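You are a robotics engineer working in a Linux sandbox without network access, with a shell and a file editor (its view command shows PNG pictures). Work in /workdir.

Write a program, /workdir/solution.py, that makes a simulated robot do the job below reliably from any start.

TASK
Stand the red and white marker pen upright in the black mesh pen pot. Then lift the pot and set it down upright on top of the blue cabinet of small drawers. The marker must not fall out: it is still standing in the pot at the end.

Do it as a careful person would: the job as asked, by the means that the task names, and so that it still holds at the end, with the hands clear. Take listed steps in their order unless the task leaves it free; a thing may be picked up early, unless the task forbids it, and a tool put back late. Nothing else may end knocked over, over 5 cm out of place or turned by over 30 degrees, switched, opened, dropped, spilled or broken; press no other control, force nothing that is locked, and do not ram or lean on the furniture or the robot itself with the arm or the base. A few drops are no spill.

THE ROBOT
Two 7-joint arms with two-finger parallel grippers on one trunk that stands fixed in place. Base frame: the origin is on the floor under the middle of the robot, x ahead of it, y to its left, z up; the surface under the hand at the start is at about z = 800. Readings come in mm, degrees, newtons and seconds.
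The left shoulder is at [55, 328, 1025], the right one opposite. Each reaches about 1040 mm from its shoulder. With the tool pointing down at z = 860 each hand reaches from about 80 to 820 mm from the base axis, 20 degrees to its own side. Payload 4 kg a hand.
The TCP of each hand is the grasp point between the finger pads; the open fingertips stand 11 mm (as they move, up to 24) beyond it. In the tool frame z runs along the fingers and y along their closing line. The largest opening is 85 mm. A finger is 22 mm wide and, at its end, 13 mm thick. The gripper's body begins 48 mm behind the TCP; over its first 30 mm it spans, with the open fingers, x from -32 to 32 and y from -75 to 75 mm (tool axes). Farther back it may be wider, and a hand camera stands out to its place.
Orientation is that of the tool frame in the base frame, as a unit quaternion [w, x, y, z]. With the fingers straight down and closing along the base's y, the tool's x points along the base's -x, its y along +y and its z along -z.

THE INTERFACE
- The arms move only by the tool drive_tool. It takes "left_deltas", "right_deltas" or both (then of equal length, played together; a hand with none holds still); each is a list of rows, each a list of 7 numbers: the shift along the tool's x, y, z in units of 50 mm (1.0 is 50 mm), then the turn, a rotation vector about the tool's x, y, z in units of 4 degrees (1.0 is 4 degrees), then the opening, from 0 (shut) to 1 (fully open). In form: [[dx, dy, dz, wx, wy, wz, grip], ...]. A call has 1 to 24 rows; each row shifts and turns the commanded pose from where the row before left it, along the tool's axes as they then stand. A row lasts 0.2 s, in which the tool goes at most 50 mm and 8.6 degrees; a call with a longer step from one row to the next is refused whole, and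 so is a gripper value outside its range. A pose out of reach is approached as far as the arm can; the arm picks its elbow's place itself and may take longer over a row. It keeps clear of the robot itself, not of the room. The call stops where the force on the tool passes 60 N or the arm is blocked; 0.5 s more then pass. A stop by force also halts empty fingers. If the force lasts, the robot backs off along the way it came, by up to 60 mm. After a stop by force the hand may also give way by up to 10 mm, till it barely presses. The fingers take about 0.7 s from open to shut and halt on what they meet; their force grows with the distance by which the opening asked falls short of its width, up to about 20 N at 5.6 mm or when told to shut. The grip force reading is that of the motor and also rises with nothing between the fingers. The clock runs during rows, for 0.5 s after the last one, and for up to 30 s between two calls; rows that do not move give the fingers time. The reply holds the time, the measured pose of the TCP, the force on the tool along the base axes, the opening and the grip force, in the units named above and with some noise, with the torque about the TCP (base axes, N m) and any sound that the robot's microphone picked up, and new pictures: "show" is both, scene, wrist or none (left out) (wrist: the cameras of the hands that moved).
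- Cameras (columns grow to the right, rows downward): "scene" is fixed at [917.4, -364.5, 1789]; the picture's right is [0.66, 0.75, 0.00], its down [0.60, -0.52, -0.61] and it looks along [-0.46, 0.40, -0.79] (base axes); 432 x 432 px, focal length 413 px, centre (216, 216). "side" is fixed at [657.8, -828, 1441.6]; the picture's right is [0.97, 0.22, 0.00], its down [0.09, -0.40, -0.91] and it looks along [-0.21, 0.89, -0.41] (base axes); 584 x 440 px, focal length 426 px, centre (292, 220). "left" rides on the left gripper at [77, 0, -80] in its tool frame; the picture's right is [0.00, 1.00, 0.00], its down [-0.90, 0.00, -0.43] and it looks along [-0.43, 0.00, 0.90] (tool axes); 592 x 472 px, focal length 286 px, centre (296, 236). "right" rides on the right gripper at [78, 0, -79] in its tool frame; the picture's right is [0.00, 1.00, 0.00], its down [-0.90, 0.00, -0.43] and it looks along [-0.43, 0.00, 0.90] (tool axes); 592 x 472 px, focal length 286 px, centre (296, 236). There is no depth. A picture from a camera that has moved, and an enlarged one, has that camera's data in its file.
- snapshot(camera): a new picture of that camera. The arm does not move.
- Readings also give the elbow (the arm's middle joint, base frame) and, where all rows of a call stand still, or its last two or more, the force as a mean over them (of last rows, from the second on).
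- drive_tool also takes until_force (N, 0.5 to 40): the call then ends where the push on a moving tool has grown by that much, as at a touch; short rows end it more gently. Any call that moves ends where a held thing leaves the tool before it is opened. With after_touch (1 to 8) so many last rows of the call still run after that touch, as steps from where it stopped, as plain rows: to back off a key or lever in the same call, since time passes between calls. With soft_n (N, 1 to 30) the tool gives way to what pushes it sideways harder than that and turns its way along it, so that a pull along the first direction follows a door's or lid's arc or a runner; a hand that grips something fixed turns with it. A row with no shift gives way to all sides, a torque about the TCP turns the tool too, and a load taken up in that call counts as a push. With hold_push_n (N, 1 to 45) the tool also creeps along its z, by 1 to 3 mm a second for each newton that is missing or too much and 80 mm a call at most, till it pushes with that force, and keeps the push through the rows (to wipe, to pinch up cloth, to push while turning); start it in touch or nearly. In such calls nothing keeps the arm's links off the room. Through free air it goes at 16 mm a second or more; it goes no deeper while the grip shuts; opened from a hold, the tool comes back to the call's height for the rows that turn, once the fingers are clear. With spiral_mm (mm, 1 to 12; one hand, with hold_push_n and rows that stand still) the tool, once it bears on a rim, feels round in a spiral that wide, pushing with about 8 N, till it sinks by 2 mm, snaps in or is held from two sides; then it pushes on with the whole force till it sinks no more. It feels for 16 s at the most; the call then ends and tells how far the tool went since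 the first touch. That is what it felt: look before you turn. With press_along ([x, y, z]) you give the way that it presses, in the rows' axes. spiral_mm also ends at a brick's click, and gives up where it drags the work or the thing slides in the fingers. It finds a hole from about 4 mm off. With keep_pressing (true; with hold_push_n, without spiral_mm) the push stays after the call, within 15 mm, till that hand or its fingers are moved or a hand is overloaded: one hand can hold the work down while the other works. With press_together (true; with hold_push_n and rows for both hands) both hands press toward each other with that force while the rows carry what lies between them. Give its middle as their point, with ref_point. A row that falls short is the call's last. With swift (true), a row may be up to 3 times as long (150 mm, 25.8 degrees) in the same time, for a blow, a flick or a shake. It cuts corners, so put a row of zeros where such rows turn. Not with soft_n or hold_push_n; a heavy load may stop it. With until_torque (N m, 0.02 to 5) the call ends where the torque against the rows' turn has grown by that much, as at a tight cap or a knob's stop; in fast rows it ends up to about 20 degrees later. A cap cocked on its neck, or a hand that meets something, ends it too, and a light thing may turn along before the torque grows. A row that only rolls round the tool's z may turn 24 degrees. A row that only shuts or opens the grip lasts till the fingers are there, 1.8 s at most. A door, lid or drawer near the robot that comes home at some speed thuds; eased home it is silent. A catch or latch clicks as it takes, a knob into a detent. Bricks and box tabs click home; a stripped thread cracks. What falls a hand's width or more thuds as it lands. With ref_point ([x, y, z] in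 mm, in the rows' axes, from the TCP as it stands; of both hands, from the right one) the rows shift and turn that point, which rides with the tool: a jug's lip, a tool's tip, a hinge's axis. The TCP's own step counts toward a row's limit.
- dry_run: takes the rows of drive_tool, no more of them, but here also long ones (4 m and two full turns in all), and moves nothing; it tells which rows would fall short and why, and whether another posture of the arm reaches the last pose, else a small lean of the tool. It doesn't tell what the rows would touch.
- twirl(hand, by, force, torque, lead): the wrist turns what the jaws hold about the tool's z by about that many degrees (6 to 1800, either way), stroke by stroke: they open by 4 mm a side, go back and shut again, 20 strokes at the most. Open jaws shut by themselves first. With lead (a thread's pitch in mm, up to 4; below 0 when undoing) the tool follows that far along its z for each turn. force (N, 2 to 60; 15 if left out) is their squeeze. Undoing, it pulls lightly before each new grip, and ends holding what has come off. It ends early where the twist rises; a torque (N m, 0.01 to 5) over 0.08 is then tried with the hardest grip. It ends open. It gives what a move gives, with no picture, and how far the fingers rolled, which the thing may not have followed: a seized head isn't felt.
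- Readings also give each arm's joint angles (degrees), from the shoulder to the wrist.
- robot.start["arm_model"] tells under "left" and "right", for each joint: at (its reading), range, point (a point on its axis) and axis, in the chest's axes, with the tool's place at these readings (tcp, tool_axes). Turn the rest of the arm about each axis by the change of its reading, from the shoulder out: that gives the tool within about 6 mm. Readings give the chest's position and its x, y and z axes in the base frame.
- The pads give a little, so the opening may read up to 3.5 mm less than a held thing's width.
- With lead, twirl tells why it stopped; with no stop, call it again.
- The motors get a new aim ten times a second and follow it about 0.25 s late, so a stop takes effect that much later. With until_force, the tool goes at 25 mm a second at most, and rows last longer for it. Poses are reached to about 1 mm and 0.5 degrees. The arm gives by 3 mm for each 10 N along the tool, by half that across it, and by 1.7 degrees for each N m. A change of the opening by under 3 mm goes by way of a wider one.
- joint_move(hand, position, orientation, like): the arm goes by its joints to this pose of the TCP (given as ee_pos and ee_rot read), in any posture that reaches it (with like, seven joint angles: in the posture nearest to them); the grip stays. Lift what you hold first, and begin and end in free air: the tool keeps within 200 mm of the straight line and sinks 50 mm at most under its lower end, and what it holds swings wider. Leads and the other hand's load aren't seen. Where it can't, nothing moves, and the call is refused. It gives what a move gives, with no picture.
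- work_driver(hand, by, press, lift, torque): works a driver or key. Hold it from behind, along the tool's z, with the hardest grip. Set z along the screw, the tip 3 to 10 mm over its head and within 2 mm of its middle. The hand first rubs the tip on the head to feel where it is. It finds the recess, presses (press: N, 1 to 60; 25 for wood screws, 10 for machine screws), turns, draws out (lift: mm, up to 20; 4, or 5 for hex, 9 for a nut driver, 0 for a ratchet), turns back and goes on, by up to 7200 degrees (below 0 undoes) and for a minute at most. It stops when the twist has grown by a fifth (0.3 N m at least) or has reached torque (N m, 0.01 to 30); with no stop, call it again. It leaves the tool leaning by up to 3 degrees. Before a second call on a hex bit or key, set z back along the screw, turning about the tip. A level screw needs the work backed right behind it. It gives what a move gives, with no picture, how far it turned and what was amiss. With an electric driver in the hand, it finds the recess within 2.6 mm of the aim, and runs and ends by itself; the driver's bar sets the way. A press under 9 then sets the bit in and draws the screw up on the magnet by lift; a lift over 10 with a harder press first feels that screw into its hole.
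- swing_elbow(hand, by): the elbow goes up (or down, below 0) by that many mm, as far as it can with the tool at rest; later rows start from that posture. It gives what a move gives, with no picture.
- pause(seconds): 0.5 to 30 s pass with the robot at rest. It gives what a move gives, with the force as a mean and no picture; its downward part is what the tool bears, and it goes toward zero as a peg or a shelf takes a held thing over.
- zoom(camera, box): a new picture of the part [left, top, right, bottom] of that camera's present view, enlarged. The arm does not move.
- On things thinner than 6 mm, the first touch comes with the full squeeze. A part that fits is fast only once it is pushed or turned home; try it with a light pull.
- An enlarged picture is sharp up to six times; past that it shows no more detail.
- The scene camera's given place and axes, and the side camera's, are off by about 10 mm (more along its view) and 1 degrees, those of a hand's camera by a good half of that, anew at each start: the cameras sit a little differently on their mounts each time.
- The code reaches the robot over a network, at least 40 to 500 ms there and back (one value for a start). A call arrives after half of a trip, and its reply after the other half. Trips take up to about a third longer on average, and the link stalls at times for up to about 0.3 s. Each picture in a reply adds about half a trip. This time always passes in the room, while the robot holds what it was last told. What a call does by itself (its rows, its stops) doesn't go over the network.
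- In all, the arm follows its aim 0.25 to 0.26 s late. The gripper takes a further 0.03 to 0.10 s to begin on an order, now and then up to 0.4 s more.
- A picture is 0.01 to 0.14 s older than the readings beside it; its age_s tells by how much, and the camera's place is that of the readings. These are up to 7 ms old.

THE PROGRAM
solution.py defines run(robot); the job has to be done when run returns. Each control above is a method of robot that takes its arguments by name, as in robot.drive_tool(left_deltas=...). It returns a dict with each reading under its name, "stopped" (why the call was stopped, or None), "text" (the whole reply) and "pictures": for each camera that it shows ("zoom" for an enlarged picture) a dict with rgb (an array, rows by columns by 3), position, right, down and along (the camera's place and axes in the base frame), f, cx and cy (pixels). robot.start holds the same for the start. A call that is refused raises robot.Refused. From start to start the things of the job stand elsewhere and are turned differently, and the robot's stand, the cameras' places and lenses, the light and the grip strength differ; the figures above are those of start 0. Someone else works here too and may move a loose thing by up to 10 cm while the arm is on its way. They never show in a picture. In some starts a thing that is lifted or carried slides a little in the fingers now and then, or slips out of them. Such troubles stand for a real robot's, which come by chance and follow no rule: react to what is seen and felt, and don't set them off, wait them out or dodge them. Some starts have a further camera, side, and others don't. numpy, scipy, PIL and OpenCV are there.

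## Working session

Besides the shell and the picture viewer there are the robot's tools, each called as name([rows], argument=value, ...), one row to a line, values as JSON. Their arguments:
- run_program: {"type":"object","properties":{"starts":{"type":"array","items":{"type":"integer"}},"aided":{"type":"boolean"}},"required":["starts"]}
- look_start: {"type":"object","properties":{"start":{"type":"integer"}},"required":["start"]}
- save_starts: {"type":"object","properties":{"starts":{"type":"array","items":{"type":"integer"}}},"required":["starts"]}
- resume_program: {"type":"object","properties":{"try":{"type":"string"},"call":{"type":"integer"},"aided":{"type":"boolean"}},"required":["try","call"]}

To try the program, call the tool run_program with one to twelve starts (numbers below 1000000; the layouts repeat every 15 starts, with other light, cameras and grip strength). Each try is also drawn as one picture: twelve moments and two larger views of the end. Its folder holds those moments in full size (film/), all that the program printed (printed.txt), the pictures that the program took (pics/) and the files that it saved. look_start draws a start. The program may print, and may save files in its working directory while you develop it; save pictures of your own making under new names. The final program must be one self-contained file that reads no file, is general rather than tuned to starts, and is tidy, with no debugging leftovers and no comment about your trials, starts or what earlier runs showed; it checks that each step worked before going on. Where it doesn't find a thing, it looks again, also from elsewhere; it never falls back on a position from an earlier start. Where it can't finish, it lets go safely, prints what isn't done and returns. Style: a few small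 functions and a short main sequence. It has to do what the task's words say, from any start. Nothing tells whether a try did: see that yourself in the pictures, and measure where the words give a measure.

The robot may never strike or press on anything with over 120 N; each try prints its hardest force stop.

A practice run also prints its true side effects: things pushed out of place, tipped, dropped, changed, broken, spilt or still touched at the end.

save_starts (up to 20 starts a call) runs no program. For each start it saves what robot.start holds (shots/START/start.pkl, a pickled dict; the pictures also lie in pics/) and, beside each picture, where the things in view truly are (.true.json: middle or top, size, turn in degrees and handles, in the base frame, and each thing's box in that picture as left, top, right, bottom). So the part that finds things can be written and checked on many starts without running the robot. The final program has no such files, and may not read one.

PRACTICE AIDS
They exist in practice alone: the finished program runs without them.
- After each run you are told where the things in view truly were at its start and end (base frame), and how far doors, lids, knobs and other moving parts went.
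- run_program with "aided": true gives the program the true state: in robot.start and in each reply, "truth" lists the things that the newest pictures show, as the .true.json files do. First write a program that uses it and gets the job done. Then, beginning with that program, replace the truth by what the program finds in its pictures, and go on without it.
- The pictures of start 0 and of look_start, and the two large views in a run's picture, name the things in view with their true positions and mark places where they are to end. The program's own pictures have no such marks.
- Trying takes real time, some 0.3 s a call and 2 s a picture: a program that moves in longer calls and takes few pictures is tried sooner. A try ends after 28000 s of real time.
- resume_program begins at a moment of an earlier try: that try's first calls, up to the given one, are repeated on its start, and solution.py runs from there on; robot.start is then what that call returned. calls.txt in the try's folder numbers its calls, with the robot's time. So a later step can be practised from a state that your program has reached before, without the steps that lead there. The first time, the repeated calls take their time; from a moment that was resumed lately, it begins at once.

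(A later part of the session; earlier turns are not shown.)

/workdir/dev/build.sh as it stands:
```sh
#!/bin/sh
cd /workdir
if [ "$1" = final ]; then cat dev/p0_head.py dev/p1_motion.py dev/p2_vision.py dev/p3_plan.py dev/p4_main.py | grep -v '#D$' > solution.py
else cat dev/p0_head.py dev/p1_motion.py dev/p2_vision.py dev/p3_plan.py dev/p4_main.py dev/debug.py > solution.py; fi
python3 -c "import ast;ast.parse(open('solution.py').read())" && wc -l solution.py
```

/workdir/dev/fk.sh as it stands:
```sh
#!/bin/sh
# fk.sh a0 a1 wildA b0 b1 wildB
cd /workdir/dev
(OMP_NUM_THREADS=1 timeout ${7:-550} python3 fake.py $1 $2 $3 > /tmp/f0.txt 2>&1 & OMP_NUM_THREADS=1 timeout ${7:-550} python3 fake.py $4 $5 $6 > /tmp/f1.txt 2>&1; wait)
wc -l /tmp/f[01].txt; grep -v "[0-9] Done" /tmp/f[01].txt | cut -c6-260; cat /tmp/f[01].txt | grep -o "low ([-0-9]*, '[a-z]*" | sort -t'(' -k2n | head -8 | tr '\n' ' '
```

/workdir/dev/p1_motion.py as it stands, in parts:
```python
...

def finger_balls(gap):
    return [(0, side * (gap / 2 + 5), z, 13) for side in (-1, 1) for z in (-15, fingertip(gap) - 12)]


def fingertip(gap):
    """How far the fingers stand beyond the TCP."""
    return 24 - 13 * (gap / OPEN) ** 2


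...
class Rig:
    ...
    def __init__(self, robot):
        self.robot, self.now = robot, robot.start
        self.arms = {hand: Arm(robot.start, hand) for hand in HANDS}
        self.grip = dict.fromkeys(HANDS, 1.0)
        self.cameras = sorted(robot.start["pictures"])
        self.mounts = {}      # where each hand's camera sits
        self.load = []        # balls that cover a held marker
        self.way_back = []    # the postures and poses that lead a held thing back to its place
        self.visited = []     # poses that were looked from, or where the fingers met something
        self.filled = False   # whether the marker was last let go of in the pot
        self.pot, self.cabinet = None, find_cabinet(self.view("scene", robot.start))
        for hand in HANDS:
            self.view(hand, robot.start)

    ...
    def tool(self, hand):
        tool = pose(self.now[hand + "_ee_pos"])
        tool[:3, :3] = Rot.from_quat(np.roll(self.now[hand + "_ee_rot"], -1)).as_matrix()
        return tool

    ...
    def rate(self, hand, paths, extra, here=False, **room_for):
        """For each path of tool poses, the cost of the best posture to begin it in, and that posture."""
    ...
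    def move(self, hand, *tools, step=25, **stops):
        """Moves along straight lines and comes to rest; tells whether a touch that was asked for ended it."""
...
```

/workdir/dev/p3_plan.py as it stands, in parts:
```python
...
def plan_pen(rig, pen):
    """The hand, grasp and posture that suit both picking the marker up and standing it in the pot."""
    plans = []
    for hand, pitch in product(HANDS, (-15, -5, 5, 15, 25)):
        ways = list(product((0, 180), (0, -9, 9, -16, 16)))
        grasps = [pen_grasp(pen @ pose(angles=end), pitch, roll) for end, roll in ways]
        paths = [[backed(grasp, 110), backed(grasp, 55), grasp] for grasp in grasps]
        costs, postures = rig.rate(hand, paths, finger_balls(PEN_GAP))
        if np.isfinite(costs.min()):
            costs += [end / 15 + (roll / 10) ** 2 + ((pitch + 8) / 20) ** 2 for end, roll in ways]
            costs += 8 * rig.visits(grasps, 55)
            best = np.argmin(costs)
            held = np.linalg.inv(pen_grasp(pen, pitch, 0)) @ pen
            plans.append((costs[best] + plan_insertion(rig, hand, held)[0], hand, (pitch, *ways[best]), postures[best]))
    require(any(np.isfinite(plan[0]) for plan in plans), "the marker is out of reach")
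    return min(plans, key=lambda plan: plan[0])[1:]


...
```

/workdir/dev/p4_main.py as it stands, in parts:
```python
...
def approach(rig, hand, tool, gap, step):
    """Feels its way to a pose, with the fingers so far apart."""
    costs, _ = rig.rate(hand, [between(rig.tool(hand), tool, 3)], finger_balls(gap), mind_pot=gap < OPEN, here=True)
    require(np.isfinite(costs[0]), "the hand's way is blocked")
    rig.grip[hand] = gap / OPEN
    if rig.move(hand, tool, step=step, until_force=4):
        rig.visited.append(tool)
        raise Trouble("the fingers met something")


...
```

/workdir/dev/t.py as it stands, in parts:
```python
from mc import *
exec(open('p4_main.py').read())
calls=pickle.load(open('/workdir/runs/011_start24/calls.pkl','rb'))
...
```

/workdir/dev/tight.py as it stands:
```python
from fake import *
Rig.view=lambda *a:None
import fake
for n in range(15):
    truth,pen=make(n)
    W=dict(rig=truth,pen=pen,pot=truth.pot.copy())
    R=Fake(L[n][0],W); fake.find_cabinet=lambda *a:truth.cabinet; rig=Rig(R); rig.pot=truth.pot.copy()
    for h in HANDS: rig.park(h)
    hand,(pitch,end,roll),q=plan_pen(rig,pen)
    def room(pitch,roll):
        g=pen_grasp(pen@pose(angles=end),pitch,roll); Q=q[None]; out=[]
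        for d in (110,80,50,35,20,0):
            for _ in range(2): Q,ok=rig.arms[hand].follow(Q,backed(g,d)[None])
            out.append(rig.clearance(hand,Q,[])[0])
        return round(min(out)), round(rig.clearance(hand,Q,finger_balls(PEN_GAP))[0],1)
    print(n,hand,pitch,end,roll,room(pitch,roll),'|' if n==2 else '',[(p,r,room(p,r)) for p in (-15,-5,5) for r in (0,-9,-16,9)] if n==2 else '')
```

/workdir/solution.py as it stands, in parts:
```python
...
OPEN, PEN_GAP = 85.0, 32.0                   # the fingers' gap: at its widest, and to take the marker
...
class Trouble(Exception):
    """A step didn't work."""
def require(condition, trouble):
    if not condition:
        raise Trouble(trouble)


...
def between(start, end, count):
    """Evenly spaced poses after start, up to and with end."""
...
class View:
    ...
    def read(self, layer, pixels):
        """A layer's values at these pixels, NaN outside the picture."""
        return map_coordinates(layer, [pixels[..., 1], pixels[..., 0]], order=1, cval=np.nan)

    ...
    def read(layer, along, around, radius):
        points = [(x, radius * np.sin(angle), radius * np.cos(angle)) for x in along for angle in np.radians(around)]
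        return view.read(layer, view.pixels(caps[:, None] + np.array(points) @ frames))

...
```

```bash
cd /workdir/dev; cp ../solution.py good_015.py; python3 - <<'EOF'
def sub(f,a,b):
    s=open(f).read(); assert s.count(a)==1,(f,a); open(f,'w').write(s.replace(a,b))
sub('p1_motion.py','''def finger_balls(gap):
    return [(0, side * (gap / 2 + 5), z, 13) for side in (-1, 1) for z in (-15, fingertip(gap) - 12)]
''','''def finger_balls(gap, tips=True):
    depths = (-15, fingertip(gap) - 12) if tips else (-15,)
    return [(0, side * (gap / 2 + 5), z, 13) for side in (-1, 1) for z in depths]
''')
sub('p3_plan.py','''rig.rate(hand, paths, finger_balls(PEN_GAP))''','''rig.rate(hand, paths, finger_balls(PEN_GAP, tips=False))''')
sub('p4_main.py','''    costs, _ = rig.rate(hand, [between(rig.tool(hand), tool, 3)], finger_balls(gap), mind_pot=gap < OPEN, here=True)
    require(np.isfinite(costs[0]), "the hand's way is blocked")
    rig.grip[hand] = gap / OPEN
    if rig.move(hand, tool, step=step, until_force=4):
        rig.visited.append(tool)
        raise Trouble("the fingers met something")
''','''    path = between(rig.tool(hand), tool, 3)
    costs, _ = rig.rate(hand, [path], finger_balls(gap, tips=False), mind_pot=gap < OPEN, here=True)
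    rig.grip[hand] = gap / OPEN
    blocked = np.isinf(costs[0])
    if blocked or rig.move(hand, tool, step=step, until_force=4):
        rig.visited.append(tool)
        raise Trouble("the hand has too little room" if blocked else "the fingers met something")
''')
sub('p1_motion.py','''# poses that were looked from, or where the fingers met something''','''# poses that were looked from, or that a hand failed to get to''')
EOF
sed -i "s/,'|' if n==2.*/)/" tight.py; OMP_NUM_THREADS=1 python3 tight.py | sed 's/np.float64//g' | tr '\n' ';'; echo; sh fk.sh 700 722 0 800 822 1 480 | cut -c1-220
```

```text
0 left -15 0 0 (46, (4.2));1 right -15 0 0 (46, (4.2));2 right 5 0 0 (27, (2.7));3 right -15 0 0 (36, (4.2));4 right -15 0 0 (46, (4.2));5 right 15 0 0 (39, (4.2));6 right -15 0 0 (46, (4.2));7 left -5 0 0 (32, (2.7));8 right -5 0 0 (46, (2.7));9 right -15 0 0 (46, (4.2));10 right -15 0 0 (46, (4.2));11 right 5 0 0 (46, (2.7));12 right -15 0 0 (46, (4.2));13 right -15 0 0 (46, (4.2));14 left 15 0 0 (42, (4.2));
  22 /tmp/f0.txt
  22 /tmp/f1.txt
  44 total
low (17, 'joint low (18, 'joint low (18, 'line low (19, 'joint low (19, 'joint low (19, 'joint low (19, 'joint low (20, 'joint 
```

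```bash
cd /workdir; dev/build.sh final; md5sum solution.py; awk 'length>120' solution.py; grep -c "#D\|truth" solution.py
```

```text
818 solution.py
0750fc9847f6d0e6482735e9368232ad  solution.py
0
```

run_program(starts=[150,151,152,153,154,155,156,157,158,159,160,161], aided=false)

```text
start 150: the program ran to its end; ended at 297 s after 129 calls; force stops 0; side effects: none; picture: runs/016_start150/film.png
truly, at the start (base frame, mm): marker pen middle [353.0, -218.0, 809.0], turned 159.0 degrees; pen pot middle [617.0, 53.0, 849.0], turned -99.0 degrees; small parts cabinet top top [783.0, 76.0, 1100.0], turned -45.0 degrees; top left small parts cabinet drawer middle [677.0, 176.0, 1048.0], slid to 0.0 (shut 0.0, open 125.0); second left small parts cabinet drawer middle [677.0, 176.0, 975.0], slid to 0.0 (shut 0.0, open 125.0); third left small parts cabinet drawer middle [677.0, 176.0, 902.0], slid to 0.0 (shut 0.0, open 125.0); nail brush middle [654.0, -374.0, 817.0], turned -25.0 degrees; top second small parts cabinet drawer middle [746.0, 107.0, 1048.0], slid to 0.0 (shut 0.0, open 125.0)
truly, at the end (base frame, mm): marker pen middle [792.0, 92.0, 1171.0], turned 59.0 degrees; pen pot middle [781.0, 75.0, 1149.0], turned -90.0 degrees; small parts cabinet top top [783.0, 76.0, 1100.0], turned -45.0 degrees; coin cell middle [663.0, 178.0, 1032.0], turned 95.0 degrees; top left small parts cabinet drawer middle [677.0, 176.0, 1048.0], slid to 0.0 (shut 0.0, open 125.0); coin cell middle [658.0, 140.0, 1032.0], turned 45.0 degrees; second left small parts cabinet drawer middle [677.0, 176.0, 975.0], slid to 0.0 (shut 0.0, open 125.0); coin cell middle [731.0, 110.0, 1032.0], turned -165.0 degrees; top second small parts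 cabinet drawer middle [746.0, 107.0, 1048.0], slid to 0.0 (shut 0.0, open 125.0); third left small parts cabinet drawer middle [677.0, 176.0, 902.0], slid to 0.0 (shut 0.0, open 125.0); coin cell middle [727.0, 71.0, 1032.0], turned 145.0 degrees; second second small parts cabinet drawer middle [746.0, 107.0, 975.0], slid to 0.0 (shut 0.0, open 125.0)
truly, parts that move: top left small parts cabinet drawer slides from 0 (shut) to 125 (open) mm: 0 at the start, 0 to 0 on the way, 0 at the end; second left small parts cabinet drawer slides from 0 (shut) to 125 (open) mm: 0 at the start, 0 to 0 on the way, 0 at the end; third left small parts cabinet drawer slides from 0 (shut) to 125 (open) mm: 0 at the start, 0 to 0 on the way, 0 at the end; top second small parts cabinet drawer slides from 0 (shut) to 125 (open) mm: 0 at the start, 0 to 0 on the way, 0 at the end; second second small parts cabinet drawer slides from 0 (shut) to 125 (open) mm: 0 at the start, 0 to 0 on the way, 0 at the end; top third small parts cabinet drawer slides from 0 (shut) to 125 (open) mm: 0 at the start, 0 to 0 on the way, 0 at the end; top right small parts cabinet drawer slides from 0 (shut) to 125 (open) mm: 0 at the start, 0 to 0 on the way, 0 at the end; second third small parts cabinet drawer slides from 0 (shut) to 125 (open) mm: 0 at the start, 0 to 0 on the way, 0 at the end
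Stopped short: the marker isn't where it was.
Done: the pot stands on the cabinet with the marker in it.

start 151: the program ran to its end; ended at 216 s after 94 calls; force stops 0; side effects: none; picture: runs/016_start151/film.png
truly, at the start (base frame, mm): marker pen middle [639.0, -98.0, 809.0], turned 116.0 degrees; pen pot middle [451.0, 147.0, 849.0], turned -139.0 degrees; small parts cabinet top top [819.0, 324.0, 1100.0], turned -45.0 degrees
truly, at the end (base frame, mm): marker pen middle [802.0, 312.0, 1171.0], turned -152.0 degrees; pen pot middle [818.0, 321.0, 1149.0], turned -49.0 degrees; small parts cabinet top top [819.0, 324.0, 1100.0], turned -45.0 degrees; top left small parts cabinet drawer middle [712.0, 423.0, 1048.0], slid to 0.0 (shut 0.0, open 125.0); second left small parts cabinet drawer middle [712.0, 423.0, 975.0], slid to 0.0 (shut 0.0, open 125.0); top second small parts cabinet drawer middle [781.0, 355.0, 1048.0], slid to 0.0 (shut 0.0, open 125.0); second second small parts cabinet drawer middle [781.0, 355.0, 975.0], slid to 0.0 (shut 0.0, open 125.0); third left small parts cabinet drawer middle [712.0, 423.0, 902.0], slid to 0.0 (shut 0.0, open 125.0); top third small parts cabinet drawer middle [850.0, 286.0, 1048.0], slid to 0.0 (shut 0.0, open 125.0)
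truly, parts that move: top left small parts cabinet drawer slides from 0 (shut) to 125 (open) mm: 0 at the start, 0 to 0 on the way, 0 at the end; second left small parts cabinet drawer slides from 0 (shut) to 125 (open) mm: 0 at the start, 0 to 0 on the way, 0 at the end; top second small parts cabinet drawer slides from 0 (shut) to 125 (open) mm: 0 at the start, 0 to 0 on the way, 0 at the end; second second small parts cabinet drawer slides from 0 (shut) to 125 (open) mm: 0 at the start, 0 to 0 on the way, 0 at the end; third left small parts cabinet drawer slides from 0 (shut) to 125 (open) mm: 0 at the start, 0 to 0 on the way, 0 at the end; top third small parts cabinet drawer slides from 0 (shut) to 125 (open) mm: 0 at the start, 0 to 0 on the way, 0 at the end; top right small parts cabinet drawer slides from 0 (shut) to 125 (open) mm: 0 at the start, 0 to 0 on the way, 0 at the end; second third small parts cabinet drawer slides from 0 (shut) to 125 (open) mm: 0 at the start, 0 to 0 on the way, 0 at the end
Done: the pot stands on the cabinet with the marker in it.

start 152: the program ran to its end; ended at 226 s after 103 calls; force stops 0; side effects: none; picture: runs/016_start152/film.png
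truly, at the start (base frame, mm): marker pen middle [610.0, -196.0, 809.0], turned 133.0 degrees; pen pot middle [579.0, -45.0, 849.0], turned 132.0 degrees; small parts cabinet top top [819.0, 253.0, 1100.0], turned -45.0 degrees; top left small parts cabinet drawer middle [712.0, 352.0, 1048.0], slid to 0.0 (shut 0.0, open 125.0); second left small parts cabinet drawer middle [712.0, 352.0, 975.0], slid to 0.0 (shut 0.0, open 125.0); third left small parts cabinet drawer middle [712.0, 352.0, 902.0], slid to 0.0 (shut 0.0, open 125.0); top second small parts cabinet drawer middle [781.0, 284.0, 1048.0], slid to 0.0 (shut 0.0, open 125.0); second second small parts cabinet drawer middle [781.0, 284.0, 975.0], slid to 0.0 (shut 0.0, open 125.0)
truly, at the end (base frame, mm): marker pen middle [826.0, 234.0, 1171.0], turned -38.0 degrees; pen pot middle [813.0, 248.0, 1149.0], turned 138.0 degrees; small parts cabinet top top [819.0, 253.0, 1100.0], turned -45.0 degrees; top left small parts cabinet drawer middle [712.0, 352.0, 1048.0], slid to 0.0 (shut 0.0, open 125.0); second left small parts cabinet drawer middle [712.0, 352.0, 975.0], slid to 0.0 (shut 0.0, open 125.0); top second small parts cabinet drawer middle [781.0, 284.0, 1048.0], slid to 0.0 (shut 0.0, open 125.0); third left small parts cabinet drawer middle [712.0, 352.0, 902.0], slid to 0.0 (shut 0.0, open 125.0); second second small parts cabinet drawer middle [781.0, 284.0, 975.0], slid to 0.0 (shut 0.0, open 125.0)
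truly, parts that move: top left small parts cabinet drawer slides from 0 (shut) to 125 (open) mm: 0 at the start, 0 to 0 on the way, 0 at the end; second left small parts cabinet drawer slides from 0 (shut) to 125 (open) mm: 0 at the start, 0 to 0 on the way, 0 at the end; third left small parts cabinet drawer slides from 0 (shut) to 125 (open) mm: 0 at the start, 0 to 0 on the way, 0 at the end; top second small parts cabinet drawer slides from 0 (shut) to 125 (open) mm: 0 at the start, 0 to 0 on the way, 0 at the end; second second small parts cabinet drawer slides from 0 (shut) to 125 (open) mm: 0 at the start, 0 to 0 on the way, 0 at the end; top third small parts cabinet drawer slides from 0 (shut) to 125 (open) mm: 0 at the start, 0 to 0 on the way, 0 at the end; top right small parts cabinet drawer slides from 0 (shut) to 125 (open) mm: 0 at the start, 0 to 0 on the way, 0 at the end; second third small parts cabinet drawer slides from 0 (shut) to 125 (open) mm: 0 at the start, 0 to 0 on the way, 0 at the end
Done: the pot stands on the cabinet with the marker in it.

start 153: the program ran to its end; ended at 210 s after 97 calls; force stops 0; side effects: none; picture: runs/016_start153/film.png
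truly, at the start (base frame, mm): marker pen middle [636.0, -240.0, 809.0], turned 142.0 degrees; pen pot middle [669.0, -71.0, 849.0], turned 12.0 degrees; small parts cabinet top top [819.0, 324.0, 1100.0], turned -45.0 degrees; top left small parts cabinet drawer middle [712.0, 423.0, 1048.0], slid to 0.0 (shut 0.0, open 125.0); second left small parts cabinet drawer middle [712.0, 423.0, 975.0], slid to 0.0 (shut 0.0, open 125.0); top second small parts cabinet drawer middle [781.0, 355.0, 1048.0], slid to 0.0 (shut 0.0, open 125.0); third left small parts cabinet drawer middle [712.0, 423.0, 902.0], slid to 0.0 (shut 0.0, open 125.0); second second small parts cabinet drawer middle [781.0, 355.0, 975.0], slid to 0.0 (shut 0.0, open 125.0)
truly, at the end (base frame, mm): marker pen middle [820.0, 339.0, 1171.0], turned 92.0 degrees; pen pot middle [819.0, 319.0, 1149.0], turned 12.0 degrees; small parts cabinet top top [819.0, 324.0, 1100.0], turned -45.0 degrees; top left small parts cabinet drawer middle [712.0, 423.0, 1048.0], slid to 0.0 (shut 0.0, open 125.0); second left small parts cabinet drawer middle [712.0, 423.0, 975.0], slid to 0.0 (shut 0.0, open 125.0); top second small parts cabinet drawer middle [781.0, 355.0, 1048.0], slid to 0.0 (shut 0.0, open 125.0); second second small parts cabinet drawer middle [781.0, 355.0, 975.0], slid to 0.0 (shut 0.0, open 125.0); third left small parts cabinet drawer middle [712.0, 423.0, 902.0], slid to 0.0 (shut 0.0, open 125.0)
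truly, parts that move: top left small parts cabinet drawer slides from 0 (shut) to 125 (open) mm: 0 at the start, 0 to 0 on the way, 0 at the end; second left small parts cabinet drawer slides from 0 (shut) to 125 (open) mm: 0 at the start, 0 to 0 on the way, 0 at the end; top second small parts cabinet drawer slides from 0 (shut) to 125 (open) mm: 0 at the start, 0 to 0 on the way, 0 at the end; third left small parts cabinet drawer slides from 0 (shut) to 125 (open) mm: 0 at the start, 0 to 0 on the way, 0 at the end; second second small parts cabinet drawer slides from 0 (shut) to 125 (open) mm: 0 at the start, 0 to 0 on the way, 0 at the end; top third small parts cabinet drawer slides from 0 (shut) to 125 (open) mm: 0 at the start, 0 to 0 on the way, 0 at the end; top right small parts cabinet drawer slides from 0 (shut) to 125 (open) mm: 0 at the start, 0 to 0 on the way, 0 at the end; second third small parts cabinet drawer slides from 0 (shut) to 125 (open) mm: 0 at the start, 0 to 0 on the way, 0 at the end
Done: the pot stands on the cabinet with the marker in it.

start 154: the program ran to its end; ended at 223 s after 96 calls; force stops 0; side effects: none; picture: runs/016_start154/film.png
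truly, at the start (base frame, mm): marker pen middle [549.0, -90.0, 809.0], turned 164.0 degrees; pen pot middle [543.0, 204.0, 849.0], turned -36.0 degrees; small parts cabinet top top [819.0, 324.0, 1100.0], turned -45.0 degrees; coin cell middle [694.0, 387.0, 1032.0], turned 45.0 degrees; coin cell middle [698.0, 426.0, 1032.0], turned 95.0 degrees; top left small parts cabinet drawer middle [712.0, 423.0, 1048.0], slid to 0.0 (shut 0.0, open 125.0)
truly, at the end (base frame, mm): marker pen middle [836.0, 333.0, 1171.0], turned 30.0 degrees; pen pot middle [818.0, 324.0, 1149.0], turned -51.0 degrees; small parts cabinet top top [819.0, 324.0, 1100.0], turned -45.0 degrees; top left small parts cabinet drawer middle [712.0, 423.0, 1048.0], slid to 0.0 (shut 0.0, open 125.0); second left small parts cabinet drawer middle [712.0, 423.0, 975.0], slid to 0.0 (shut 0.0, open 125.0); top second small parts cabinet drawer middle [781.0, 355.0, 1048.0], slid to 0.0 (shut 0.0, open 125.0); second second small parts cabinet drawer middle [781.0, 355.0, 975.0], slid to 0.0 (shut 0.0, open 125.0); third left small parts cabinet drawer middle [712.0, 423.0, 902.0], slid to 0.0 (shut 0.0, open 125.0); top third small parts cabinet drawer middle [850.0, 286.0, 1048.0], slid to 0.0 (shut 0.0, open 125.0)
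truly, parts that move: top left small parts cabinet drawer slides from 0 (shut) to 125 (open) mm: 0 at the start, 0 to 0 on the way, 0 at the end; top second small parts cabinet drawer slides from 0 (shut) to 125 (open) mm: 0 at the start, 0 to 0 on the way, 0 at the end; second left small parts cabinet drawer slides from 0 (shut) to 125 (open) mm: 0 at the start, 0 to 0 on the way, 0 at the end; second second small parts cabinet drawer slides from 0 (shut) to 125 (open) mm: 0 at the start, 0 to 0 on the way, 0 at the end; third left small parts cabinet drawer slides from 0 (shut) to 125 (open) mm: 0 at the start, 0 to 0 on the way, 0 at the end; top third small parts cabinet drawer slides from 0 (shut) to 125 (open) mm: 0 at the start, 0 to 0 on the way, 0 at the end; top right small parts cabinet drawer slides from 0 (shut) to 125 (open) mm: 0 at the start, 0 to 0 on the way, 0 at the end; second third small parts cabinet drawer slides from 0 (shut) to 125 (open) mm: 0 at the start, 0 to 0 on the way, 0 at the end
Done: the pot stands on the cabinet with the marker in it.

start 155: the program ran to its end; ended at 200 s after 97 calls; force stops 0; side effects: none; picture: runs/016_start155/film.png
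truly, at the start (base frame, mm): marker pen middle [757.0, -165.0, 809.0], turned 37.0 degrees; pen pot middle [650.0, -62.0, 849.0], turned -37.0 degrees; small parts cabinet top top [854.0, 147.0, 1100.0], turned -45.0 degrees; top left small parts cabinet drawer middle [748.0, 246.0, 1048.0], slid to 0.0 (shut 0.0, open 125.0); second left small parts cabinet drawer middle [748.0, 246.0, 975.0], slid to 0.0 (shut 0.0, open 125.0); third left small parts cabinet drawer middle [748.0, 246.0, 902.0], slid to 0.0 (shut 0.0, open 125.0)
truly, at the end (base frame, mm): marker pen middle [868.0, 132.0, 1171.0], turned -31.0 degrees; pen pot middle [851.0, 144.0, 1149.0], turned -32.0 degrees; small parts cabinet top top [854.0, 147.0, 1100.0], turned -45.0 degrees; top left small parts cabinet drawer middle [748.0, 246.0, 1048.0], slid to 0.0 (shut 0.0, open 125.0); second left small parts cabinet drawer middle [748.0, 246.0, 975.0], slid to 0.0 (shut 0.0, open 125.0); top second small parts cabinet drawer middle [816.0, 178.0, 1048.0], slid to 0.0 (shut 0.0, open 125.0); third left small parts cabinet drawer middle [748.0, 246.0, 902.0], slid to 0.0 (shut 0.0, open 125.0)
truly, parts that move: top left small parts cabinet drawer slides from 0 (shut) to 125 (open) mm: 0 at the start, 0 to 0 on the way, 0 at the end; second left small parts cabinet drawer slides from 0 (shut) to 125 (open) mm: 0 at the start, 0 to 0 on the way, 0 at the end; third left small parts cabinet drawer slides from 0 (shut) to 125 (open) mm: 0 at the start, 0 to 0 on the way, 0 at the end; top second small parts cabinet drawer slides from 0 (shut) to 125 (open) mm: 0 at the start, 0 to 0 on the way, 0 at the end; top third small parts cabinet drawer slides from 0 (shut) to 125 (open) mm: 0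 at the start, 0 to 0 on the way, 0 at the end; top right small parts cabinet drawer slides from 0 (shut) to 125 (open) mm: 0 at the start, 0 to 0 on the way, 0 at the end; second third small parts cabinet drawer slides from 0 (shut) to 125 (open) mm: 0 at the start, 0 to 0 on the way, 0 at the end; second second small parts cabinet drawer slides from 0 (shut) to 125 (open) mm: 0 at the start, 0 to 0 on the way, 0 at the end
Done: the pot stands on the cabinet with the marker in it.

start 156: the program ran to its end; ended at 217 s after 102 calls; force stops 0; side effects: none; picture: runs/016_start156/film.png
truly, at the start (base frame, mm): marker pen middle [387.0, -23.0, 809.0], turned -12.0 degrees; pen pot middle [482.0, 208.0, 849.0], turned -158.0 degrees; small parts cabinet top top [783.0, 288.0, 1100.0], turned -45.0 degrees; coin cell middle [658.0, 352.0, 1032.0], turned 45.0 degrees; top left small parts cabinet drawer middle [677.0, 388.0, 1048.0], slid to 0.0 (shut 0.0, open 125.0)
truly, at the end (base frame, mm): marker pen middle [787.0, 306.0, 1171.0], turned 69.0 degrees; pen pot middle [777.0, 288.0, 1149.0], turned -174.0 degrees; small parts cabinet top top [783.0, 288.0, 1100.0], turned -45.0 degrees; top left small parts cabinet drawer middle [677.0, 388.0, 1048.0], slid to 0.0 (shut 0.0, open 125.0); second left small parts cabinet drawer middle [677.0, 388.0, 975.0], slid to 0.0 (shut 0.0, open 125.0); top second small parts cabinet drawer middle [746.0, 319.0, 1048.0], slid to 0.0 (shut 0.0, open 125.0); second second small parts cabinet drawer middle [746.0, 319.0, 975.0], slid to 0.0 (shut 0.0, open 125.0); third left small parts cabinet drawer middle [677.0, 388.0, 902.0], slid to 0.0 (shut 0.0, open 125.0); top third small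 parts cabinet drawer middle [814.0, 251.0, 1048.0], slid to 0.0 (shut 0.0, open 125.0); third second small parts cabinet drawer middle [746.0, 319.0, 902.0], slid to 0.0 (shut 0.0, open 125.0)
truly, parts that move: top left small parts cabinet drawer slides from 0 (shut) to 125 (open) mm: 0 at the start, 0 to 0 on the way, 0 at the end; second left small parts cabinet drawer slides from 0 (shut) to 125 (open) mm: 0 at the start, 0 to 0 on the way, 0 at the end; top second small parts cabinet drawer slides from 0 (shut) to 125 (open) mm: 0 at the start, 0 to 0 on the way, 0 at the end; second second small parts cabinet drawer slides from 0 (shut) to 125 (open) mm: 0 at the start, 0 to 0 on the way, 0 at the end; third left small parts cabinet drawer slides from 0 (shut) to 125 (open) mm: 0 at the start, 0 to 0 on the way, 0 at the end; top third small parts cabinet drawer slides from 0 (shut) to 125 (open) mm: 0 at the start, 0 to 0 on the way, 0 at the end; third second small parts cabinet drawer slides from 0 (shut) to 125 (open) mm: 0 at the start, 0 to 0 on the way, 0 at the end; top right small parts cabinet drawer slides from 0 (shut) to 125 (open) mm: 0 at the start, 0 to 0 on the way, 0 at the end
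Done: the pot stands on the cabinet with the marker in it.

start 157: the program ran to its end; ended at 214 s after 102 calls; force stops 0; side effects: none; picture: runs/016_start157/film.png
truly, at the start (base frame, mm): marker pen middle [701.0, 19.0, 809.0], turned 96.0 degrees; pen pot middle [561.0, 132.0, 849.0], turned 6.0 degrees; small parts cabinet top top [783.0, 288.0, 1100.0], turned -45.0 degrees
truly, at the end (base frame, mm): marker pen middle [796.0, 297.0, 1171.0], turned 45.0 degrees; pen pot middle [781.0, 284.0, 1149.0], turned 6.0 degrees; small parts cabinet top top [783.0, 288.0, 1100.0], turned -45.0 degrees; top left small parts cabinet drawer middle [677.0, 388.0, 1048.0], slid to 0.0 (shut 0.0, open 125.0); second left small parts cabinet drawer middle [677.0, 388.0, 975.0], slid to 0.0 (shut 0.0, open 125.0); top second small parts cabinet drawer middle [746.0, 319.0, 1048.0], slid to 0.0 (shut 0.0, open 125.0); second second small parts cabinet drawer middle [746.0, 319.0, 975.0], slid to 0.0 (shut 0.0, open 125.0); third left small parts cabinet drawer middle [677.0, 388.0, 902.0], slid to 0.0 (shut 0.0, open 125.0); top third small parts cabinet drawer middle [814.0, 251.0, 1048.0], slid to 0.0 (shut 0.0, open 125.0); third second small parts cabinet drawer middle [746.0, 319.0, 902.0], slid to 0.0 (shut 0.0, open 125.0)
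truly, parts that move: top left small parts cabinet drawer slides from 0 (shut) to 125 (open) mm: 0 at the start, 0 to 0 on the way, 0 at the end; top second small parts cabinet drawer slides from 0 (shut) to 125 (open) mm: 0 at the start, 0 to 0 on the way, 0 at the end; second left small parts cabinet drawer slides from 0 (shut) to 125 (open) mm: 0 at the start, 0 to 0 on the way, 0 at the end; second second small parts cabinet drawer slides from 0 (shut) to 125 (open) mm: 0 at the start, 0 to 0 on the way, 0 at the end; third left small parts cabinet drawer slides from 0 (shut) to 125 (open) mm: 0 at the start, 0 to 0 on the way, 0 at the end; top third small parts cabinet drawer slides from 0 (shut) to 125 (open) mm: 0 at the start, 0 to 0 on the way, 0 at the end; third second small parts cabinet drawer slides from 0 (shut) to 125 (open) mm: 0 at the start, 0 to 0 on the way, 0 at the end; top right small parts cabinet drawer slides from 0 (shut) to 125 (open) mm: 0 at the start, 0 to 0 on the way, 0 at the end
Done: the pot stands on the cabinet with the marker in it.

start 158: the program ran to its end; ended at 227 s after 95 calls; force stops 0; side effects: none; picture: runs/016_start158/film.png
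truly, at the start (base frame, mm): marker pen middle [451.0, -54.0, 809.0], turned 128.0 degrees; pen pot middle [721.0, 66.0, 849.0], turned -169.0 degrees; small parts cabinet top top [819.0, 324.0, 1100.0], turned -45.0 degrees; top left small parts cabinet drawer middle [712.0, 423.0, 1048.0], slid to 0.0 (shut 0.0, open 125.0); second left small parts cabinet drawer middle [712.0, 423.0, 975.0], slid to 0.0 (shut 0.0, open 125.0); top second small parts cabinet drawer middle [781.0, 355.0, 1048.0], slid to 0.0 (shut 0.0, open 125.0); third left small parts cabinet drawer middle [712.0, 423.0, 902.0], slid to 0.0 (shut 0.0, open 125.0); second second small parts cabinet drawer middle [781.0, 355.0, 975.0], slid to 0.0 (shut 0.0, open 125.0)
truly, at the end (base frame, mm): marker pen middle [840.0, 326.0, 1171.0], turned 15.0 degrees; pen pot middle [820.0, 322.0, 1149.0], turned -164.0 degrees; small parts cabinet top top [819.0, 324.0, 1100.0], turned -45.0 degrees; top left small parts cabinet drawer middle [712.0, 423.0, 1048.0], slid to 0.0 (shut 0.0, open 125.0); second left small parts cabinet drawer middle [712.0, 423.0, 975.0], slid to 0.0 (shut 0.0, open 125.0); top second small parts cabinet drawer middle [781.0, 355.0, 1048.0], slid to 0.0 (shut 0.0, open 125.0); second second small parts cabinet drawer middle [781.0, 355.0, 975.0], slid to 0.0 (shut 0.0, open 125.0); third left small parts cabinet drawer middle [712.0, 423.0, 902.0], slid to 0.0 (shut 0.0, open 125.0)
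truly, parts that move: top left small parts cabinet drawer slides from 0 (shut) to 125 (open) mm: 0 at the start, 0 to 0 on the way, 0 at the end; second left small parts cabinet drawer slides from 0 (shut) to 125 (open) mm: 0 at the start, 0 to 0 on the way, 0 at the end; top second small parts cabinet drawer slides from 0 (shut) to 125 (open) mm: 0 at the start, 0 to 0 on the way, 0 at the end; third left small parts cabinet drawer slides from 0 (shut) to 125 (open) mm: 0 at the start, 0 to 0 on the way, 0 at the end; second second small parts cabinet drawer slides from 0 (shut) to 125 (open) mm: 0 at the start, 0 to 0 on the way, 0 at the end; top third small parts cabinet drawer slides from 0 (shut) to 125 (open) mm: 0 at the start, 0 to 0 on the way, 0 at the end; top right small parts cabinet drawer slides from 0 (shut) to 125 (open) mm: 0 at the start, 0 to 0 on the way, 0 at the end; second third small parts cabinet drawer slides from 0 (shut) to 125 (open) mm: 0 at the start, 0 to 0 on the way, 0 at the end
Done: the pot stands on the cabinet with the marker in it.

start 159: the program ran to its end; ended at 241 s after 99 calls; force stops 0; side effects: none; picture: runs/016_start159/film.png
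truly, at the start (base frame, mm): marker pen middle [725.0, -226.0, 809.0], turned -142.0 degrees; pen pot middle [655.0, 117.0, 849.0], turned 17.0 degrees; small parts cabinet top top [783.0, 288.0, 1100.0], turned -45.0 degrees; nail brush middle [688.0, -373.0, 817.0], turned -25.0 degrees; coin cell middle [658.0, 352.0, 1032.0], turned 45.0 degrees
truly, at the end (base frame, mm): marker pen middle [800.0, 278.0, 1171.0], turned -12.0 degrees; pen pot middle [781.0, 284.0, 1149.0], turned 17.0 degrees; small parts cabinet top top [783.0, 288.0, 1100.0], turned -45.0 degrees; coin cell middle [658.0, 352.0, 1032.0], turned 45.0 degrees; top left small parts cabinet drawer middle [677.0, 388.0, 1048.0], slid to 0.0 (shut 0.0, open 125.0); coin cell middle [727.0, 284.0, 1032.0], turned 145.0 degrees; second left small parts cabinet drawer middle [677.0, 388.0, 975.0], slid to 0.0 (shut 0.0, open 125.0); top second small parts cabinet drawer middle [746.0, 319.0, 1048.0], slid to 0.0 (shut 0.0, open 125.0); second second small parts cabinet drawer middle [746.0, 319.0, 975.0], slid to 0.0 (shut 0.0, open 125.0); third left small parts cabinet drawer middle [677.0, 388.0, 902.0], slid to 0.0 (shut 0.0, open 125.0); top third small parts cabinet drawer middle [814.0, 251.0, 1048.0], slid to 0.0 (shut 0.0, open 125.0); third second small parts cabinet drawer middle [746.0, 319.0, 902.0], slid to 0.0 (shut 0.0, open 125.0)
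truly, parts that move: top left small parts cabinet drawer slides from 0 (shut) to 125 (open) mm: 0 at the start, 0 to 0 on the way, 0 at the end; top second small parts cabinet drawer slides from 0 (shut) to 125 (open) mm: 0 at the start, 0 to 0 on the way, 0 at the end; second left small parts cabinet drawer slides from 0 (shut) to 125 (open) mm: 0 at the start, 0 to 0 on the way, 0 at the end; second second small parts cabinet drawer slides from 0 (shut) to 125 (open) mm: 0 at the start, 0 to 0 on the way, 0 at the end; third left small parts cabinet drawer slides from 0 (shut) to 125 (open) mm: 0 at the start, 0 to 0 on the way, 0 at the end; top third small parts cabinet drawer slides from 0 (shut) to 125 (open) mm: 0 at the start, 0 to 0 on the way, 0 at the end; third second small parts cabinet drawer slides from 0 (shut) to 125 (open) mm: 0 at the start, 0 to 0 on the way, 0 at the end; top right small parts cabinet drawer slides from 0 (shut) to 125 (open) mm: 0 at the start, 0 to 0 on the way, 0 at the end
Done: the pot stands on the cabinet with the marker in it.

start 160: the program ran to its end; ended at 213 s after 100 calls; force stops 0; side effects: none; picture: runs/016_start160/film.png
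truly, at the start (base frame, mm): marker pen middle [709.0, -206.0, 809.0], turned 145.0 degrees; pen pot middle [445.0, -1.0, 849.0], turned -51.0 degrees; small parts cabinet top top [783.0, 288.0, 1100.0], turned -45.0 degrees; top left small parts cabinet drawer middle [677.0, 388.0, 1048.0], slid to 0.0 (shut 0.0, open 125.0); second left small parts cabinet drawer middle [677.0, 388.0, 975.0], slid to 0.0 (shut 0.0, open 125.0); top second small parts cabinet drawer middle [746.0, 319.0, 1048.0], slid to 0.0 (shut 0.0, open 125.0); third left small parts cabinet drawer middle [677.0, 388.0, 902.0], slid to 0.0 (shut 0.0, open 125.0); second second small parts cabinet drawer middle [746.0, 319.0, 975.0], slid to 0.0 (shut 0.0, open 125.0); bottom left small parts cabinet drawer middle [677.0, 388.0, 829.0], slid to 0.0 (shut 0.0, open 125.0); third second small parts cabinet drawer middle [746.0, 319.0, 902.0], slid to 0.0 (shut 0.0, open 125.0)
truly, at the end (base frame, mm): marker pen middle [778.0, 266.0, 1171.0], turned -105.0 degrees; pen pot middle [781.0, 285.0, 1149.0], turned -127.0 degrees; small parts cabinet top top [783.0, 288.0, 1100.0], turned -45.0 degrees; coin cell middle [658.0, 352.0, 1032.0], turned 45.0 degrees; top left small parts cabinet drawer middle [677.0, 388.0, 1048.0], slid to 0.0 (shut 0.0, open 125.0); coin cell middle [727.0, 284.0, 1032.0], turned 145.0 degrees; second left small parts cabinet drawer middle [677.0, 388.0, 975.0], slid to 0.0 (shut 0.0, open 125.0); top second small parts cabinet drawer middle [746.0, 319.0, 1048.0], slid to 0.0 (shut 0.0, open 125.0); second second small parts cabinet drawer middle [746.0, 319.0, 975.0], slid to 0.0 (shut 0.0, open 125.0); third left small parts cabinet drawer middle [677.0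, 388.0, 902.0], slid to 0.0 (shut 0.0, open 125.0); top third small parts cabinet drawer middle [814.0, 251.0, 1048.0], slid to 0.0 (shut 0.0, open 125.0); third second small parts cabinet drawer middle [746.0, 319.0, 902.0], slid to 0.0 (shut 0.0, open 125.0)
truly, parts that move: top left small parts cabinet drawer slides from 0 (shut) to 125 (open) mm: 0 at the start, 0 to 0 on the way, 0 at the end; second left small parts cabinet drawer slides from 0 (shut) to 125 (open) mm: 0 at the start, 0 to 0 on the way, 0 at the end; top second small parts cabinet drawer slides from 0 (shut) to 125 (open) mm: 0 at the start, 0 to 0 on the way, 0 at the end; third left small parts cabinet drawer slides from 0 (shut) to 125 (open) mm: 0 at the start, 0 to 0 on the way, 0 at the end; second second small parts cabinet drawer slides from 0 (shut) to 125 (open) mm: 0 at the start, 0 to 0 on the way, 0 at the end; bottom left small parts cabinet drawer slides from 0 (shut) to 125 (open) mm: 0 at the start, 0 to 0 on the way, 0 at the end; third second small parts cabinet drawer slides from 0 (shut) to 125 (open) mm: 0 at the start, 0 to 0 on the way, 0 at the end; top third small parts cabinet drawer slides from 0 (shut) to 125 (open) mm: 0 at the start, 0 to 0 on the way, 0 at the end
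Done: the pot stands on the cabinet with the marker in it.

start 161: the program ran to its end; ended at 203 s after 95 calls; force stops 0; side effects: none; picture: runs/016_start161/film.png
truly, at the start (base frame, mm): marker pen middle [615.0, -102.0, 809.0], turned 36.0 degrees; pen pot middle [689.0, 117.0, 849.0], turned -156.0 degrees; small parts cabinet top top [783.0, 288.0, 1100.0], turned -45.0 degrees; nail brush middle [689.0, -371.0, 817.0], turned -25.0 degrees
truly, at the end (base frame, mm): marker pen middle [799.0, 288.0, 1171.0], turned 21.0 degrees; pen pot middle [780.0, 282.0, 1149.0], turned -156.0 degrees; small parts cabinet top top [783.0, 288.0, 1100.0], turned -45.0 degrees; coin cell middle [658.0, 352.0, 1032.0], turned 45.0 degrees; top left small parts cabinet drawer middle [677.0, 388.0, 1048.0], slid to 0.0 (shut 0.0, open 125.0); coin cell middle [727.0, 284.0, 1032.0], turned 145.0 degrees; second left small parts cabinet drawer middle [677.0, 388.0, 975.0], slid to 0.0 (shut 0.0, open 125.0); top second small parts cabinet drawer middle [746.0, 319.0, 1048.0], slid to 0.0 (shut 0.0, open 125.0); second second small parts cabinet drawer middle [746.0, 319.0, 975.0], slid to 0.0 (shut 0.0, open 125.0); third left small parts cabinet drawer middle [677.0, 388.0, 902.0], slid to 0.0 (shut 0.0, open 125.0); top third small parts cabinet drawer middle [814.0, 251.0, 1048.0], slid to 0.0 (shut 0.0, open 125.0); third second small parts cabinet drawer middle [746.0, 319.0, 902.0], slid to 0.0 (shut 0.0, open 125.0)
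truly, parts that move: top left small parts cabinet drawer slides from 0 (shut) to 125 (open) mm: 0 at the start, 0 to 0 on the way, 0 at the end; top second small parts cabinet drawer slides from 0 (shut) to 125 (open) mm: 0 at the start, 0 to 0 on the way, 0 at the end; second left small parts cabinet drawer slides from 0 (shut) to 125 (open) mm: 0 at the start, 0 to 0 on the way, 0 at the end; second second small parts cabinet drawer slides from 0 (shut) to 125 (open) mm: 0 at the start, 0 to 0 on the way, 0 at the end; third left small parts cabinet drawer slides from 0 (shut) to 125 (open) mm: 0 at the start, 0 to 0 on the way, 0 at the end; top third small parts cabinet drawer slides from 0 (shut) to 125 (open) mm: 0 at the start, 0 to 0 on the way, 0 at the end; third second small parts cabinet drawer slides from 0 (shut) to 125 (open) mm: 0 at the start, 0 to 0 on the way, 0 at the end; top right small parts cabinet drawer slides from 0 (shut) to 125 (open) mm: 0 at the start, 0 to 0 on the way, 0 at the end
Done: the pot stands on the cabinet with the marker in it.
```

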